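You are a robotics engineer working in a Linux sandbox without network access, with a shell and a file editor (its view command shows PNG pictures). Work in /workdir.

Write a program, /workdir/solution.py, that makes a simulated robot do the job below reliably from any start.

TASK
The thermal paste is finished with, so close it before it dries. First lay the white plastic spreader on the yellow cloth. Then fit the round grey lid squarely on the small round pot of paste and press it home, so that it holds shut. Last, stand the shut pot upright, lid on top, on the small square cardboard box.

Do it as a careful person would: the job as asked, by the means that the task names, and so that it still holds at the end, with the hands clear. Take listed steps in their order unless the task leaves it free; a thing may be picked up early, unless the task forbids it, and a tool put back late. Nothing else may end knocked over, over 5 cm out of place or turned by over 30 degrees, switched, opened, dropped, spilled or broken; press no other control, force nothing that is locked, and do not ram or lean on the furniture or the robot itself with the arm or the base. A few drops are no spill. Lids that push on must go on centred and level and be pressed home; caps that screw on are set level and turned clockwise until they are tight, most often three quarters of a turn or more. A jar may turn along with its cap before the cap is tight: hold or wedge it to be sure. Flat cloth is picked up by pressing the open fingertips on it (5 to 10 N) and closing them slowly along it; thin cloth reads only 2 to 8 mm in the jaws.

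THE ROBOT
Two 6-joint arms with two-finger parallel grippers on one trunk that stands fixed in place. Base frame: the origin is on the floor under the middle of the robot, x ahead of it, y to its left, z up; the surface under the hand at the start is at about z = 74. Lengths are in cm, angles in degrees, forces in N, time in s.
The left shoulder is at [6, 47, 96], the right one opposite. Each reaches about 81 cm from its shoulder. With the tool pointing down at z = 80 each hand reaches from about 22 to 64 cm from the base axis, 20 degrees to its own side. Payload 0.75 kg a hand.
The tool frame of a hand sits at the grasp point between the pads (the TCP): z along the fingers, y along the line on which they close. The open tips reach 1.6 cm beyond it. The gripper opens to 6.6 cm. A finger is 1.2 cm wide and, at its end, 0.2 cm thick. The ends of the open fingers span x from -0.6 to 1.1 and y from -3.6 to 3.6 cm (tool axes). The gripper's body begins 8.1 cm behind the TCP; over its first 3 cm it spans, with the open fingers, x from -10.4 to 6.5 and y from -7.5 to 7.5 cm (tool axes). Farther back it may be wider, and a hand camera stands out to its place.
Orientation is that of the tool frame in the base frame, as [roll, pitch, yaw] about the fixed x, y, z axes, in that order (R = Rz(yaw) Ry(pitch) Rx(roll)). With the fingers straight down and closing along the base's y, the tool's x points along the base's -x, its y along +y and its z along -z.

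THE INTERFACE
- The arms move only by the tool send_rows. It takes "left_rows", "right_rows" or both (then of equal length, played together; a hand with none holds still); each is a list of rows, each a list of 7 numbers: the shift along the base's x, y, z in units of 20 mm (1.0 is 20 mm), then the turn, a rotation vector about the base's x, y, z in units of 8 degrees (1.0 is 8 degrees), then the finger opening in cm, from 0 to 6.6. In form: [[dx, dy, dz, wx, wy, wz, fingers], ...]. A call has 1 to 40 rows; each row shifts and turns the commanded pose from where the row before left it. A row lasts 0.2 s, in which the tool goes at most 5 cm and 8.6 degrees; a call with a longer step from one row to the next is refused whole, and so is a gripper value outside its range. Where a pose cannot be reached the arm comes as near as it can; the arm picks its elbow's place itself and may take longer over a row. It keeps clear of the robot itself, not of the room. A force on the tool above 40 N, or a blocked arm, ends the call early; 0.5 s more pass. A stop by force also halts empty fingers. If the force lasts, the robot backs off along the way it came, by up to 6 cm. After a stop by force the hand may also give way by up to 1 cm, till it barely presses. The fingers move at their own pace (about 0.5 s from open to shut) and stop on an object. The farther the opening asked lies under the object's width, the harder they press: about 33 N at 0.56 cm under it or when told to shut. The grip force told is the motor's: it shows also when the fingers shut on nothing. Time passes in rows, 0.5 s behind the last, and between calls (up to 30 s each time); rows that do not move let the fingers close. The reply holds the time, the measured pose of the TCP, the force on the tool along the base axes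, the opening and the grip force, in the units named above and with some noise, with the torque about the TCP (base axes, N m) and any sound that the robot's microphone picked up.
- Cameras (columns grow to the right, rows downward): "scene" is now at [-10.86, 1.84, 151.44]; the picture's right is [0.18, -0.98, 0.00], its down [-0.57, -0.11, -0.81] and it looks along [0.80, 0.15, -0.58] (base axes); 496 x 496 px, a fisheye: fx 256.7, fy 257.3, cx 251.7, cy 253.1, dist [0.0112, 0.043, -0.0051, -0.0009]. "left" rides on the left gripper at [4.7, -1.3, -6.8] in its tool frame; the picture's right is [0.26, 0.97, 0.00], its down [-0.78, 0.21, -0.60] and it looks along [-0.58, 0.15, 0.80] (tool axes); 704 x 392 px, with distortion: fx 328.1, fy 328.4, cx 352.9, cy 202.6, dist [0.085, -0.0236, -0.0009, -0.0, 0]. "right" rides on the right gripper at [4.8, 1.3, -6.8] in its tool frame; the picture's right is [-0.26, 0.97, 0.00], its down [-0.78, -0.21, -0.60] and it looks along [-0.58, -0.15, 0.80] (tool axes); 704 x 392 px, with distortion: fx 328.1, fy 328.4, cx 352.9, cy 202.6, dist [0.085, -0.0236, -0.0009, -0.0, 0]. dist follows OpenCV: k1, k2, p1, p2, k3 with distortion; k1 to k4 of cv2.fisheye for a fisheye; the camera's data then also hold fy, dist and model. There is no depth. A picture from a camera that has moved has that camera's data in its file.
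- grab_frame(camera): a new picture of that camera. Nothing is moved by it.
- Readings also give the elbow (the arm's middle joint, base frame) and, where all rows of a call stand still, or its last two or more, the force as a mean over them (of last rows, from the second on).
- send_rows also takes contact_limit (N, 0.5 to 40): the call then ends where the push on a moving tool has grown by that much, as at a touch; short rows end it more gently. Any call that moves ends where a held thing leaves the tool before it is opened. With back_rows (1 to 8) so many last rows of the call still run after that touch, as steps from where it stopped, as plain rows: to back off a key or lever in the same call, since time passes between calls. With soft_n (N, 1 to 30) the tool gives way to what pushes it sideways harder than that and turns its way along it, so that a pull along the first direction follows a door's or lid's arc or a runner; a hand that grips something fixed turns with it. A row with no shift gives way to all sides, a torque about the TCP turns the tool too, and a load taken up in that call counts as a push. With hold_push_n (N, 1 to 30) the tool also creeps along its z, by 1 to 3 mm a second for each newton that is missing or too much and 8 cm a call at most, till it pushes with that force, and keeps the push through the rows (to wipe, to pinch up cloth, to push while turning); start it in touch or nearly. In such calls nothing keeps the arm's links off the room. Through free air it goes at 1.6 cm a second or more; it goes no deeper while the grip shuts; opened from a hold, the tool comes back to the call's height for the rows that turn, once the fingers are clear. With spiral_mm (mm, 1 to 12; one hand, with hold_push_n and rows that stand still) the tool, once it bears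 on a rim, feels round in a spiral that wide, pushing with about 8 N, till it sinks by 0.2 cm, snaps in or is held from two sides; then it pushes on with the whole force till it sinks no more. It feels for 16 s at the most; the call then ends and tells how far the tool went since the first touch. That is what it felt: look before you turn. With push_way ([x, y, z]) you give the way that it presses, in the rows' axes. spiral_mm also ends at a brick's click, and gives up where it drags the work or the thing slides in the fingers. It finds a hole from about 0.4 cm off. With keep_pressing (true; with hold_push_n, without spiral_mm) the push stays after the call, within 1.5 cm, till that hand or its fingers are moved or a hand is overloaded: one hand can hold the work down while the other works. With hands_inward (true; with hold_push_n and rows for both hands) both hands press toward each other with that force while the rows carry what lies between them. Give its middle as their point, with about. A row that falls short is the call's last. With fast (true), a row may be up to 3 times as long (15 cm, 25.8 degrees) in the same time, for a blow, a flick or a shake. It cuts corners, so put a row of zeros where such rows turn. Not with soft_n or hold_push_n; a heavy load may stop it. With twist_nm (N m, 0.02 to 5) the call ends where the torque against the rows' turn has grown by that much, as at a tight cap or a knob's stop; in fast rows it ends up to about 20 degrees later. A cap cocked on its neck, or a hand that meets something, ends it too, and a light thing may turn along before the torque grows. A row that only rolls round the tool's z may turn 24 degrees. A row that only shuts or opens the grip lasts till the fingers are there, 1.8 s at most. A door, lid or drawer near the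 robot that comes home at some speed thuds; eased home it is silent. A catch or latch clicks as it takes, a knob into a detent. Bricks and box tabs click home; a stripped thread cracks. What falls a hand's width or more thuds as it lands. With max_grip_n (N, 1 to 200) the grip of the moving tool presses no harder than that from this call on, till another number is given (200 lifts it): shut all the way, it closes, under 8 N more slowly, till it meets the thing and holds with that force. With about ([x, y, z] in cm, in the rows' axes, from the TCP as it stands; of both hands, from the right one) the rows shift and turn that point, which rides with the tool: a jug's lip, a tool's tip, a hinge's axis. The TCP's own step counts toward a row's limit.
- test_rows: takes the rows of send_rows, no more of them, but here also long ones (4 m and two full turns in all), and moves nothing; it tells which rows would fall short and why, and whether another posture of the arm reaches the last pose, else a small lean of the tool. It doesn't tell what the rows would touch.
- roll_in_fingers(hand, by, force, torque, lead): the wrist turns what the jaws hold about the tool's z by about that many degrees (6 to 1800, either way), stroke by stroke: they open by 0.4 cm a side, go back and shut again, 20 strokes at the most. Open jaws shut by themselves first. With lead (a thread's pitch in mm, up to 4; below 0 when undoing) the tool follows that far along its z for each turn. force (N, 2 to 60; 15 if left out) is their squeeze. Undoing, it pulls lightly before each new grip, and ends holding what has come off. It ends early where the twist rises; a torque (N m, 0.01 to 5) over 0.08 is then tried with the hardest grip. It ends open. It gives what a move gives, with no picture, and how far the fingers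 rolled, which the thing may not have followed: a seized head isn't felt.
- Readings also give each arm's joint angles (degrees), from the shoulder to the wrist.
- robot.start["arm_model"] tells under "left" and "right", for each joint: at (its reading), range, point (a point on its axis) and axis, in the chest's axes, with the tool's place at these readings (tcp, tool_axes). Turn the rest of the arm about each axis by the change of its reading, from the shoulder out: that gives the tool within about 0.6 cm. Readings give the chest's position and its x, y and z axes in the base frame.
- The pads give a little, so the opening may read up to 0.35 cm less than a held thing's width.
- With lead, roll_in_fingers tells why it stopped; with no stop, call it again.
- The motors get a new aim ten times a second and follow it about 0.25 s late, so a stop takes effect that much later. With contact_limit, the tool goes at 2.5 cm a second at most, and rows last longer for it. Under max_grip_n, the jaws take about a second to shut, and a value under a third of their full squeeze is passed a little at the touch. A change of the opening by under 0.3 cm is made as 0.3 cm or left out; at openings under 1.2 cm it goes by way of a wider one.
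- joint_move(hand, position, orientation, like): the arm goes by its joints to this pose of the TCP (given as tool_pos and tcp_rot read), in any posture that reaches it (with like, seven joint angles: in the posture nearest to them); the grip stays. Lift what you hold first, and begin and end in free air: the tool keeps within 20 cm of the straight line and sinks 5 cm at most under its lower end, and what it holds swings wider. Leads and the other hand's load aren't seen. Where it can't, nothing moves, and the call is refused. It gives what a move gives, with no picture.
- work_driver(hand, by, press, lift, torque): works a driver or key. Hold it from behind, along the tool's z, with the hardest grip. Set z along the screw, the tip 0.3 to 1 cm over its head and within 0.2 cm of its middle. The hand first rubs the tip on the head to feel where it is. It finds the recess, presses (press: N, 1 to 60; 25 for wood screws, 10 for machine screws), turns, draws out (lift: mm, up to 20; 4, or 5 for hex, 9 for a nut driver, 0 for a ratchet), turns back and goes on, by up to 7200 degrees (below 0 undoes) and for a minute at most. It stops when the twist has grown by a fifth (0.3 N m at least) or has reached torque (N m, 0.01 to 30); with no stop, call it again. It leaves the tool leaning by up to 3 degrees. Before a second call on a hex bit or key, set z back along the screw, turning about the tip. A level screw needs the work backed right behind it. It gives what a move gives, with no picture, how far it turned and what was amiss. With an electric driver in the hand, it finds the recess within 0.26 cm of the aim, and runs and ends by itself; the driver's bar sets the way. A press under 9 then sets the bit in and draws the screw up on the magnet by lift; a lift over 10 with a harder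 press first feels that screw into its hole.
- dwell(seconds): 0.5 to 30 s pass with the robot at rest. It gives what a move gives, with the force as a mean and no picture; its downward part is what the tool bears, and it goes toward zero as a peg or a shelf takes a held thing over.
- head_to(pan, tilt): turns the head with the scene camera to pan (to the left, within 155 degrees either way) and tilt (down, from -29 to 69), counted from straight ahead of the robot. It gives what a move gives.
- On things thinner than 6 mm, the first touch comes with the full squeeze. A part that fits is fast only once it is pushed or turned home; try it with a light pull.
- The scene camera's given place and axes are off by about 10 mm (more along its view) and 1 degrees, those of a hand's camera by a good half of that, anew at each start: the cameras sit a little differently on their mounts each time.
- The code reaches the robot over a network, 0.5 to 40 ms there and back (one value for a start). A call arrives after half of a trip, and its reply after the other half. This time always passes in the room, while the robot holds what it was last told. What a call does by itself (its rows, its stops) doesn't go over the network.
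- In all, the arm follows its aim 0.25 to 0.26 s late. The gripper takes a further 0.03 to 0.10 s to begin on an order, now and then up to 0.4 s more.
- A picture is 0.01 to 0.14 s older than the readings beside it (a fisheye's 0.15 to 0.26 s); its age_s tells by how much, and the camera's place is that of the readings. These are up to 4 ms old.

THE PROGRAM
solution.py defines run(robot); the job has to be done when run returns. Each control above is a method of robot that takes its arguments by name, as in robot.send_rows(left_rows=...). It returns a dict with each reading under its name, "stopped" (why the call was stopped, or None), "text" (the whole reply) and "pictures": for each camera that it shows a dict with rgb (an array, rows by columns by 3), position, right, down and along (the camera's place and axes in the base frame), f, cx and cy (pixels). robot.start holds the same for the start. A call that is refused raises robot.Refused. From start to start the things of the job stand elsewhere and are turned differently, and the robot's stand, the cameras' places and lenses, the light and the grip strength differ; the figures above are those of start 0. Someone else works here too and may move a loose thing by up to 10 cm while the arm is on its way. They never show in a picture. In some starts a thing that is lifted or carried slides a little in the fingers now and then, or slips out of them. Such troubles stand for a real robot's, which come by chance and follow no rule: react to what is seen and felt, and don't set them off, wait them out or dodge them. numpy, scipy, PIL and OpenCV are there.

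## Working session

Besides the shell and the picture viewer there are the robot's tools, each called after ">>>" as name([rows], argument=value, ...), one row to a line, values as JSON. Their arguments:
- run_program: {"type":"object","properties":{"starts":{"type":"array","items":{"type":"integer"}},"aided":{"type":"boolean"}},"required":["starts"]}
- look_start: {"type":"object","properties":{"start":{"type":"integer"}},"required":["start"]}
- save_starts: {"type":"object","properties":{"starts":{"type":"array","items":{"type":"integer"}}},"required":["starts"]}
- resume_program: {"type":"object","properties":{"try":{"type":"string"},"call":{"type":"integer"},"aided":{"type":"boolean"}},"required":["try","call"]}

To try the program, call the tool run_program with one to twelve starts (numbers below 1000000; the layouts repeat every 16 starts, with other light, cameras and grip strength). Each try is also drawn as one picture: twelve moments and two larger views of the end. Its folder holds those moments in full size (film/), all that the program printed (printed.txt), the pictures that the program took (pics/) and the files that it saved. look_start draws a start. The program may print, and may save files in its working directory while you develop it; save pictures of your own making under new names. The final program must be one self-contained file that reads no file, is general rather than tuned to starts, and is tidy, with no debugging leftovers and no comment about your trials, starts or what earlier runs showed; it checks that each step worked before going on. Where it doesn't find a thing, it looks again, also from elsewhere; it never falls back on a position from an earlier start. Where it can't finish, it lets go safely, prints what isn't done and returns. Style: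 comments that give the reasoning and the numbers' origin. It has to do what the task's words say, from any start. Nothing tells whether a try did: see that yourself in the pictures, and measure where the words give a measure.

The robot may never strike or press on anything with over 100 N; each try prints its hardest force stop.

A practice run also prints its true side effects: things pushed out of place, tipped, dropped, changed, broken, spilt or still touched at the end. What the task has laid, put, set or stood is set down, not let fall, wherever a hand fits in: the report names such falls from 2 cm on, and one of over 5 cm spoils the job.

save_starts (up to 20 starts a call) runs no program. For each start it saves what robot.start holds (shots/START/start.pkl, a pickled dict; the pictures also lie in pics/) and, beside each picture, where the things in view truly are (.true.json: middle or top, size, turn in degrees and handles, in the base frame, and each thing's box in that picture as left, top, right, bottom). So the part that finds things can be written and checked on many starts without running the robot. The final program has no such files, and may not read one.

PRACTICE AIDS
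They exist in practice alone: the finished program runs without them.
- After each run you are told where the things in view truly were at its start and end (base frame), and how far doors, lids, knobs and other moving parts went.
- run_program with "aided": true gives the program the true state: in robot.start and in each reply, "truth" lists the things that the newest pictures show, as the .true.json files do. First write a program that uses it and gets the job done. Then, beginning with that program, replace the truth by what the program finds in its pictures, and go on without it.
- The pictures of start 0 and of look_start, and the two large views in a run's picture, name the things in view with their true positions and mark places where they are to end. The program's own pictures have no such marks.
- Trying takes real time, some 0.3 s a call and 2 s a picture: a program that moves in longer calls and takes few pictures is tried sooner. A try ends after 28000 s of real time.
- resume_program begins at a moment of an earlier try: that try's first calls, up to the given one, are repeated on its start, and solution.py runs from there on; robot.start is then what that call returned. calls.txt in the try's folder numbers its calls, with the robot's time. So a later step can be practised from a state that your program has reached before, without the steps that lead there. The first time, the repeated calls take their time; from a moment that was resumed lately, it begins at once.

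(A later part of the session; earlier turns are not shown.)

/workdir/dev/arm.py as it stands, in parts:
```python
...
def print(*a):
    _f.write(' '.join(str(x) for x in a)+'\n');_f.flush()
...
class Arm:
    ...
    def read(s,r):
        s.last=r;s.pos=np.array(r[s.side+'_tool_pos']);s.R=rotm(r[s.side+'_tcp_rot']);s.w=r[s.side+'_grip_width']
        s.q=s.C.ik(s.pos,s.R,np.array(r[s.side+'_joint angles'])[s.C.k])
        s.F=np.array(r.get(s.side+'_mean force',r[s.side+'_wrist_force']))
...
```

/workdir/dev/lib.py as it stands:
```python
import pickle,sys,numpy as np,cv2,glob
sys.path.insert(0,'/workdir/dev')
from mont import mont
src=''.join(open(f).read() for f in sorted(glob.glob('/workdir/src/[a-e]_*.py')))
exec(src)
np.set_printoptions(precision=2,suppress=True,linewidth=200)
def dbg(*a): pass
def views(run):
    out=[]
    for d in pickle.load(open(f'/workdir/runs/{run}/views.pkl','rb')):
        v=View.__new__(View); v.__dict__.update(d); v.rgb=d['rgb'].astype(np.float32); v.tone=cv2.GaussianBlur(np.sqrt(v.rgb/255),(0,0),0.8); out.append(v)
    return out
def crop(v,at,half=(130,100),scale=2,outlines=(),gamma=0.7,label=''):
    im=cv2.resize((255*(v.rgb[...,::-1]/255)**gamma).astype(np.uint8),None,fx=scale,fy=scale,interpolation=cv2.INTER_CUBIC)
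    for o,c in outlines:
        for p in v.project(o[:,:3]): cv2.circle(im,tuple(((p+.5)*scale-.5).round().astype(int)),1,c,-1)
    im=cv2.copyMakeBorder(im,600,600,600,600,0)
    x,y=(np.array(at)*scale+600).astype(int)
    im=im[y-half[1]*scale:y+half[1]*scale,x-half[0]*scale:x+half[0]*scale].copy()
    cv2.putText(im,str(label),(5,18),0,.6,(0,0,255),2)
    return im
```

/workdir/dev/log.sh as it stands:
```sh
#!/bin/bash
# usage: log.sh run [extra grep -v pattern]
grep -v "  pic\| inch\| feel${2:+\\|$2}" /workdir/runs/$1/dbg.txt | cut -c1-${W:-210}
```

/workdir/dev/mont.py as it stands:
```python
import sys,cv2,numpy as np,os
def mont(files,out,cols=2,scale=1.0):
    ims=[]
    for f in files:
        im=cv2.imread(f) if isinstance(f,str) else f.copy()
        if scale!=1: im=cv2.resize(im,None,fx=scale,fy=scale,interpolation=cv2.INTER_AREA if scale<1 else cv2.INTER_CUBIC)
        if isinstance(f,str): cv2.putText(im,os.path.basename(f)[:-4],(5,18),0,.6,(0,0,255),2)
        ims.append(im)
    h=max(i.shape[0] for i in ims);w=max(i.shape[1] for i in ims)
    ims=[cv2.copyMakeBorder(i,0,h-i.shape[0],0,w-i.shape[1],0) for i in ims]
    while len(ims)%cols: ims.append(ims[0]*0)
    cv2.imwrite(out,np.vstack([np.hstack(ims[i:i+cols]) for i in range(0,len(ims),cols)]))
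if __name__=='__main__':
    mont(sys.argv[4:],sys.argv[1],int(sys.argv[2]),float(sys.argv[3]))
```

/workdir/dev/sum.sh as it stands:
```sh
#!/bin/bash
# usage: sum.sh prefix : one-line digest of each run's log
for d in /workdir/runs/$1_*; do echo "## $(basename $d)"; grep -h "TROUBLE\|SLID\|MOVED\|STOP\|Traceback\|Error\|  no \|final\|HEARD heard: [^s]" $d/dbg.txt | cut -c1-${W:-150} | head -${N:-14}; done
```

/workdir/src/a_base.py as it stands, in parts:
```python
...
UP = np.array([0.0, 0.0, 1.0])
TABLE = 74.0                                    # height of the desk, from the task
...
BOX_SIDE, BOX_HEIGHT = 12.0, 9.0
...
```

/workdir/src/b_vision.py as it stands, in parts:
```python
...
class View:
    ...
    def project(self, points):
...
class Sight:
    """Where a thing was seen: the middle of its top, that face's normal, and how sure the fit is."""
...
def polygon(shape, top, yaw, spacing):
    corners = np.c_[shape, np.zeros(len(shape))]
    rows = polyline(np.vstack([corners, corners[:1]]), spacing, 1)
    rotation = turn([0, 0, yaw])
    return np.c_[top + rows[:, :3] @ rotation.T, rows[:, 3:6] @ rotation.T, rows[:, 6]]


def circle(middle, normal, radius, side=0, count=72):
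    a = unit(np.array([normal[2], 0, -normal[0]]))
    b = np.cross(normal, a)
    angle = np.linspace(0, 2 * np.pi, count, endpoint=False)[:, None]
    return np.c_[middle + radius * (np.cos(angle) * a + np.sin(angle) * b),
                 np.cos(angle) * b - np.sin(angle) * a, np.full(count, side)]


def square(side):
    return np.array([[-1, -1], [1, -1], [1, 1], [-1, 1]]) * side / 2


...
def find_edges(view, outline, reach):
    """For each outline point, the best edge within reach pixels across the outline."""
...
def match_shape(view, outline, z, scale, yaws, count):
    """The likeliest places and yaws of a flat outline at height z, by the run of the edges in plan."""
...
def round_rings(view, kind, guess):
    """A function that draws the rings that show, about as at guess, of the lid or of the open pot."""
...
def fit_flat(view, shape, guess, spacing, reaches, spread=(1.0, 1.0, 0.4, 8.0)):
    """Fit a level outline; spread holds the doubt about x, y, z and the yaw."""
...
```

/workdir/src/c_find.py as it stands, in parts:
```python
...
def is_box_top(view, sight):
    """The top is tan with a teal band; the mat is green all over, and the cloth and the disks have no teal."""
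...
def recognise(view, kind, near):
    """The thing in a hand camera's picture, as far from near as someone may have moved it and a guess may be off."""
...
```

```bash
cd /workdir && dev/sum.sh 017 | grep -v final; awk '$1>=50 && $1<=80' runs/017_start19/dbg.txt | grep -v pic | cut -c1-170;  echo; dev/log.sh 017_start24 held | sed -n '/== seat_lid/,/released/p' | cut -c1-190
```

```text
## 017_start12
   58 SLID paste spreader [-0.93 -0.35  1.68] [-0.83  0.88  1.59] [31.1, -2.7, 80.4] 4 w 0.68
## 017_start18
   34 MOVED paste spreader [31.2, -16.4, 74.2] [29.5, -22.2, 74.3] 0 tcp [ 31.2  -14.76  80.96]
   34 TROUBLE the spreader is not where it was
   37 MOVED paste spreader [29.5, -22.2, 74.3] [29.1, -23.4, 74.2] 0 tcp [ 31.18 -14.83  80.88]
   41   no ('spreader',) at [ 30.86 -15.21  74.76] Tspreader[29.1, -23.4, 74.2]0
  159   no ('box',) at [ 64.36 -27.21  83.61] Tbox[63.8, -28.4, 78.5]0
## 017_start19
   36 TROUBLE the spreader is not where it was
   66 MOVED paste spreader [34.4, -21.5, 77.6] [38.9, -6.8, 74.4] 179 tcp [37.   -5.6  81.81]
   66 SLID paste spreader [0.3  0.16 1.58] [ 1.28 -2.2   7.31] [38.9, -6.8, 74.4] 179 w 0.00
   66 STOP stopped in row 11 (right hand): the held thing left the tool; the commanded pose is now the measured one
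   66 TROUBLE stopped in row 11 (right hand): the held thing left the tool; the commanded pose is now the measured one
## 017_start21
## 017_start22
## 017_start23
   55 SLID paste spreader [-0.92  0.59  1.82] [-1.21  0.14  2.19] [27.3, -1.1, 79.6] 3 w 0.68
## 017_start24
   67 MOVED pot of thermal paste [38.3, -17.5, 74.9] [34.5, -11.7, 74.9] 0 tcp [ 36.98 -17.88  81.07]
   67 TROUBLE the pot is not where it was
   68 MOVED pot of thermal paste [34.5, -11.7, 74.9] [33.8, -10.6, 74.9] 0 tcp [ 36.96 -17.91  81.03]
   96 SLID lid of the paste pot [0.68 0.87 1.7 ] [ 0.49 -0.13  1.51] [34.5, -10.4, 78.8] 10 w 4.10
  103 TROUBLE the lid did not come down at the pot's rim
## 017_start25
   72 MOVED pot of thermal paste [37.6, -26.3, 74.9] [41.6, -19.3, 74.9] 0 tcp [ 36.82 -26.83  80.98]
   72 TROUBLE the pot is not where it was
## 017_start26
   56 SLID paste spreader [ 0.54 -0.15  1.53] [ 1.49 -0.49  1.52] [36.2, -2.8, 79.7] 4 w 0.68
   54    feel [-0.11 -0.14  0.36] z 76.12 4.70
   55    feel [-0.11 -0.12  0.26] z 76.02 5.30
   56    feel [-0.08 -0.04  0.15] z 75.91 5.50
   56    feel [-0.07 -0.03  0.12] z 75.88 11.40
   57    feel [-0.04 -0.03  0.11] z 75.87 16.20
   60  gripped spreader 0.67 [ 34.74 -21.53  75.91] Tspreader[34.6, -21.6, 74.3]0
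   62 == lay_spreader
   66 MOVED paste spreader [34.4, -21.5, 77.6] [38.9, -6.8, 74.4] 179 tcp [37.   -5.6  81.81]
   66 SLID paste spreader [0.3  0.16 1.58] [ 1.28 -2.2   7.31] [38.9, -6.8, 74.4] 179 w 0.00
   66 STOP stopped in row 11 (right hand): the held thing left the tool; the commanded pose is now the measured one
   66 TROUBLE stopped in row 11 (right hand): the held thing left the tool; the commanded pose is now the measured one
   72 == take_spreader
   73   saw spreader [38.83 -5.66 75.12] yaw 48 slant 0.0 s 0.98 tilt [0. 0. 0.] Tspreader[38.9, -6.8, 74.4]179
   73 around 0.91 Tcloth[40.5, -1.3, 74.1]
   73 == tend_pot
   77   saw pot [ 44.96 -24.88  76.11] yaw 0 slant 0.0 s 0.96 tilt [-0.82  2.2   0.  ] Tpot[44.9, -25.5, 74.9]0
   78   saw pot [ 45.05 -24.94  76.21] yaw 0 slant 0.0 s 0.97 tilt [-1.34  2.15 -0.01] Tpot[44.9, -25.5, 74.9]0
   80   saw lid [ 46.16 -33.67  74.83] yaw 0 slant 0.0 s 0.96 tilt [-0.89  2.57  0.  ] Tlid[46.0, -34.0, 74.3]0
   80 choose [ 45.83 -33.78  75.78] [  2.4  -14.87  18.25] (15,) room 1.69

   92 == seat_lid
   96 SLID lid of the paste pot [0.68 0.87 1.7 ] [ 0.49 -0.13  1.51] [34.5, -10.4, 78.8] 10 w 4.10
   96   pot below [ 33.65 -10.4   76.27] s 0.77 101 lid off [ 0.13 -0.57  2.07] tilt [-0.54 10.12  0.  ] Tpot[33.8, -10.6, 74.9]0 Tlid[34.5, -10.4, 78.8]10
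   97   pot below [ 33.74 -10.45  76.3 ] s 0.75 84 lid off [-0.   -0.    0.93] tilt [-0.57 10.14  0.  ] Tpot[33.8, -10.6, 74.9]0 Tlid[34.0, -10.2, 77.6]10
  100   pot below [ 33.81 -10.47  76.24] s 0.62 79 lid off [0.04 0.06 0.37] tilt [-0.12  9.79  0.  ] Tpot[33.8, -10.6, 74.9]0 Tlid[34.0, -10.1, 77.0]9
  103   pot below [ 33.83 -10.48  76.32] s 0.56 50 lid off [-0.05 -0.01 -0.54] tilt [-0.17 10.12  0.  ] Tpot[33.8, -10.6, 74.9]0 Tlid[34.0, -10.2, 76.2]10
  103 TROUBLE the lid did not come down at the pot's rim
  106 == seat_lid
  107   pot below [ 33.64 -10.38  76.31] s 0.84 103 lid off [ 0.24 -0.25  2.3 ] tilt [-0.1  10.27  0.  ] Tpot[33.8, -10.6, 74.9]0 Tlid[34.3, -10.1, 78.9]10
  108   pot below [ 33.8  -10.44  76.26] s 0.72 88 lid off [0.07 0.15 1.06] tilt [0.18 9.16 0.  ] Tpot[33.8, -10.6, 74.9]0 Tlid[34.0, -10.0, 77.7]9
  110   pot below [ 33.85 -10.48  76.31] s 0.69 78 lid off [0.05 0.07 0.25] tilt [0.05 9.34 0.  ] Tpot[33.8, -10.6, 74.9]0 Tlid[34.0, -10.1, 76.9]9
  113   pot below [ 33.85 -10.51  76.42] s 0.66 76 lid off [ 0.19 -0.01 -0.41] tilt [-0.32  9.25  0.  ] Tpot[33.8, -10.6, 74.9]0 Tlid[34.2, -10.1, 76.4]9
  114   pot below [ 33.5  -10.78  76.36] s 1.00 23 lid off [-0.44 -0.06 -0.49] tilt [-0.26 12.1   0.  ] Tpot[33.6, -10.9, 74.9]0 Tlid[33.6, -10.9, 76.3]12
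  118 released Tpot[33.6, -10.9, 74.9]0 Tlid[33.5, -10.9, 76.0]0
```

```bash
cd /workdir && grep -B2 "pot below" runs/017_start24/dbg.txt | grep pic | paste -s; awk '$1>=145' runs/017_start18/dbg.txt | grep -v feel | cut -c1-150; cd dev; cat > p1.py <<'E'
from lib import *
import re
run=sys.argv[1]; vs=views(run); ims=[]; n=None
for l in open(f'/workdir/runs/{run}/dbg.txt'):
    m=re.search(r'pic (\d+)',l)
    if m: n=int(m.group(1))
    m=re.search(r'pot below \[(.*?)\] s (\S+)',l)
    if m:
        v=vs[n]; s=Sight(np.array(m.group(1).split(),float),UP); o=round_rings(v,'pot',s)(s.top,UP)
        w,_,f,sh=find_edges(v,o,1.5)
        ims.append(crop(v,v.project(s.top),half=(110,90),outlines=[(o[sh&f],(0,255,0)),(o[sh&~f],(0,0,255))],label=f'{n} {m.group(2)}'))
mont(ims[:int(sys.argv[2])],'/workdir/pics/m.png',3)
E
python3 p1.py 017_start24 6
```

```text
   96   pic 16	   97   pic 17	  100   pic 18	  103   pic 19	  107   pic 21	  108   pic 22	  110   pic 23	  113   pic 24	  114   pic 25
  147  gripped shut 3.91 [ 38.26 -21.24  76.17] Tshut[38.2, -21.4, 75.9]0
  150   pic 27
  150   held lid [-0.29 -0.01 -0.31] [-10.33  -0.92] s 0.94 64 w 3.91 Tlid[38.5, -21.2, 79.4]0
  150   foot 1.00 26
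  150   left behind? None True Tpot[38.5, -21.2, 78.5]0 Tlid[38.5, -21.2, 79.4]0
  150 == stand_pot
  150 choose [ 64.14 -27.28  85.4 ] [  0.79 -10.44  18.76] () room 10.00
  156   pic 28
  156   held shut [-0.31 -0.02 -0.27] [-10.17  -0.77] s 0.97 66 w 3.91 Tlid[60.3, -28.7, 88.0]2
  156   check failed box Tbox[63.8, -28.4, 78.5]0
  159   pic 29
  159   held shut [-0.31 -0.02 -0.29] [-10.03  -0.92] s 0.95 66 w 3.91 Tlid[53.3, -14.8, 98.5]10
  159   no ('box',) at [ 64.36 -27.21  83.61] Tbox[63.8, -28.4, 78.5]0
  161   pic 30
  161   held shut [-0.3  -0.02 -0.31] [-10.14  -0.5 ] s 0.98 65 w 3.91 Tlid[46.4, -10.5, 107.2]11
  161   saw box [ 62.63 -27.93  82.25] yaw 62 slant 0.0 s 0.74 tilt [-2.39  1.14  0.04] Tbox[63.8, -28.4, 78.5]0
  161 choose [ 62.4  -28.    84.04] [  1.16 -10.19  18.6 ] () room 10.00
  170 on box Tpot[62.2, -28.1, 84.0]1 Tlid[62.2, -28.1, 84.9]1
  175   pic 31
  175   saw stood [ 62.45 -27.83  85.31] yaw 0 slant 0.6 s 0.92 tilt [-2.39  1.14  0.04] Tstood[62.2, -28.1, 84.8]0
  175 final [0.   0.21 3.06] 0.56 0.92 Tpot[62.2, -28.1, 83.9]0 Tlid[62.2, -28.1, 84.8]0 Tbox[63.8, -28.4, 78.5]0
```

View /workdir/pics/m.png

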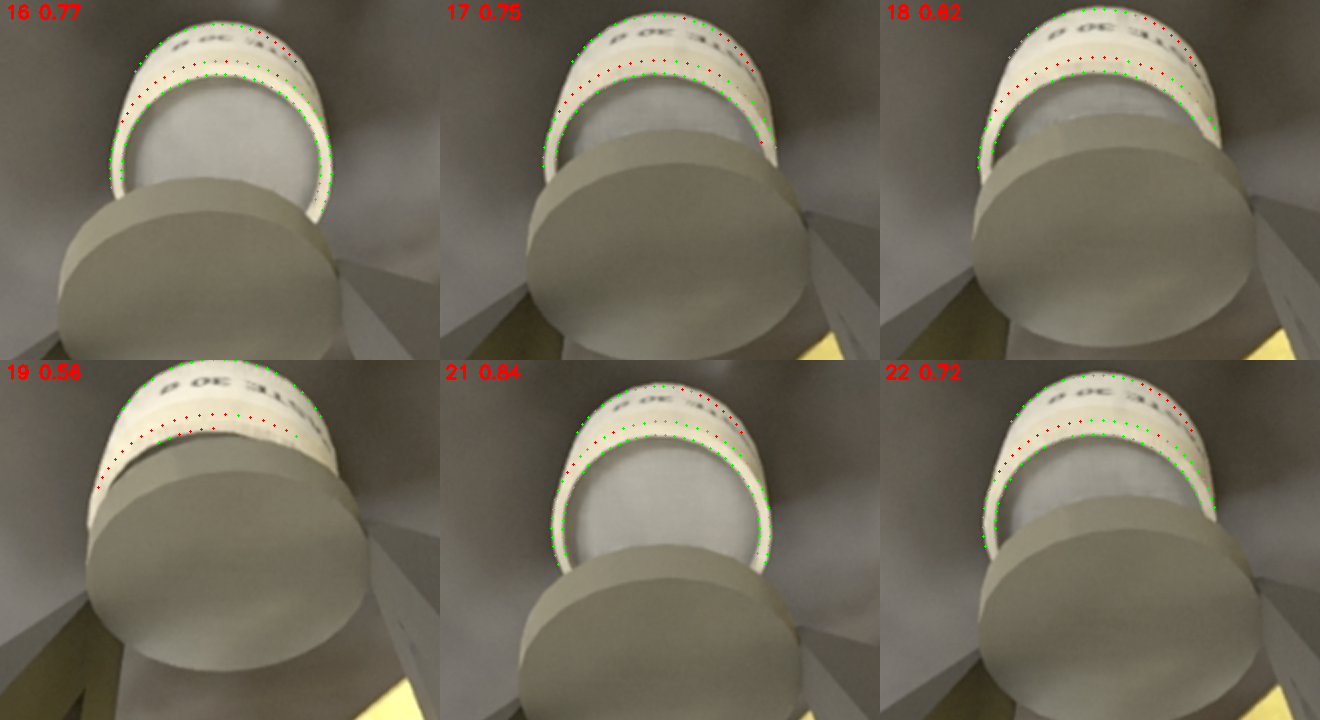

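```bash
cd /workdir/dev; cat > b4.py <<'E'
from lib import *
import re
# all pictures in which the box was looked for: refit from the true place
ims=[]
for run,n in [(a.split(':')[0],int(a.split(':')[1])) for a in sys.argv[1:]]:
    v=views(run)[n]; log=open(f'/workdir/runs/{run}/dbg.txt').read()
    m=re.search(r'saw box \[(.*?)\] yaw (\S+)',log); g=Sight(np.array(m.group(1).split(),float),UP,float(m.group(2)))
    f=fit_flat(v,square(BOX_SIDE),g,0.5,(12,6,3))
    print(run,n,'prior',g.top,g.yaw,'fit',f.top,round(f.yaw),round(f.support,2),f.shown,is_box_top(v,f),'recog',recognise(v,'box',g.top))
    for s in match_shape(v, polygon(square(BOX_SIDE), np.zeros(3), 0, 0.5), TABLE + BOX_HEIGHT, 2.5, range(0, 90, 6), 4): print('    ',s.top,s.yaw,round(s.support,2),is_box_top(v,s))
    im=v.rgb[...,::-1].astype(np.uint8).copy(); im[v.free==0]=im[v.free==0]*0.6+np.array([60,0,0])
    for s,c in ((g,(255,0,0)),(f,(0,0,255))):
        for p in v.project(polygon(square(12),s.top,s.yaw,0.5)[:,:3]): cv2.circle(im,tuple(p.round().astype(int)),2,c,-1)
    ims.append(im)
mont(ims,'/workdir/pics/m.png',2)
E
python3 b4.py 017_start18:28 017_start18:29 017_start18:30 017_start18:2
```

```text
017_start18 28 prior [ 64.36 -27.21  83.61] 62.0 fit [ 64.46 -27.61  83.21] 62 0.39 62 False recog None
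     [ 64.2 -28.2  83. ] 60 0.33 False
     [ 82.2 -23.4  83. ] 0 0.31 False
     [ 59.8 -39.8  83. ] 54 0.29 False
     [ 63.4 -43.8  83. ] 84 0.22 False
017_start18 29 prior [ 64.36 -27.21  83.61] 62.0 fit [ 64.38 -26.92  84.06] 64 0.14 94 True recog None
     [ 63.  -27.4  83. ] 60 0.66 False
     [ 71.4 -41.4  83. ] 0 0.34 False
     [ 65.  -23.4  83. ] 60 0.34 False
     [ 83.4 -41.8  83. ] 78 0.3 False
017_start18 30 prior [ 64.36 -27.21  83.61] 62.0 fit [ 64.56 -27.16  83.72] 69 0.19 96 True recog Sight(top=array([ 62.63, -27.93,  82.25]), normal=array([0., 0., 1.]), yaw=np.float64(61.7193617663359), support=np.float64(0.7419354838709677), shown=np.int64(93))
     [ 61.8 -27.4  83. ] 60 0.8 True
     [ 71.8 -41.8  83. ] 0 0.41 False
     [ 64.2 -23.4  83. ] 60 0.41 False
     [ 72.2 -29.8  83. ] 84 0.4 False
017_start18 2 prior [ 64.36 -27.21  83.61] 62.0 fit [ 64.36 -27.22  83.62] 62 0.82 94 True recog Sight(top=array([ 64.36, -27.21,  83.61]), normal=array([0., 0., 1.]), yaw=np.float64(61.61779340642736), support=np.float64(0.8191489361702128), shown=np.int64(94))
     [ 64.6 -27.   83. ] 60 0.85 True
     [ 67.4 -23.4  83. ] 54 0.41 False
     [ 62.6 -45.   83. ] 6 0.4 False
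     [ 62.6 -31.   83. ] 60 0.38 True
```

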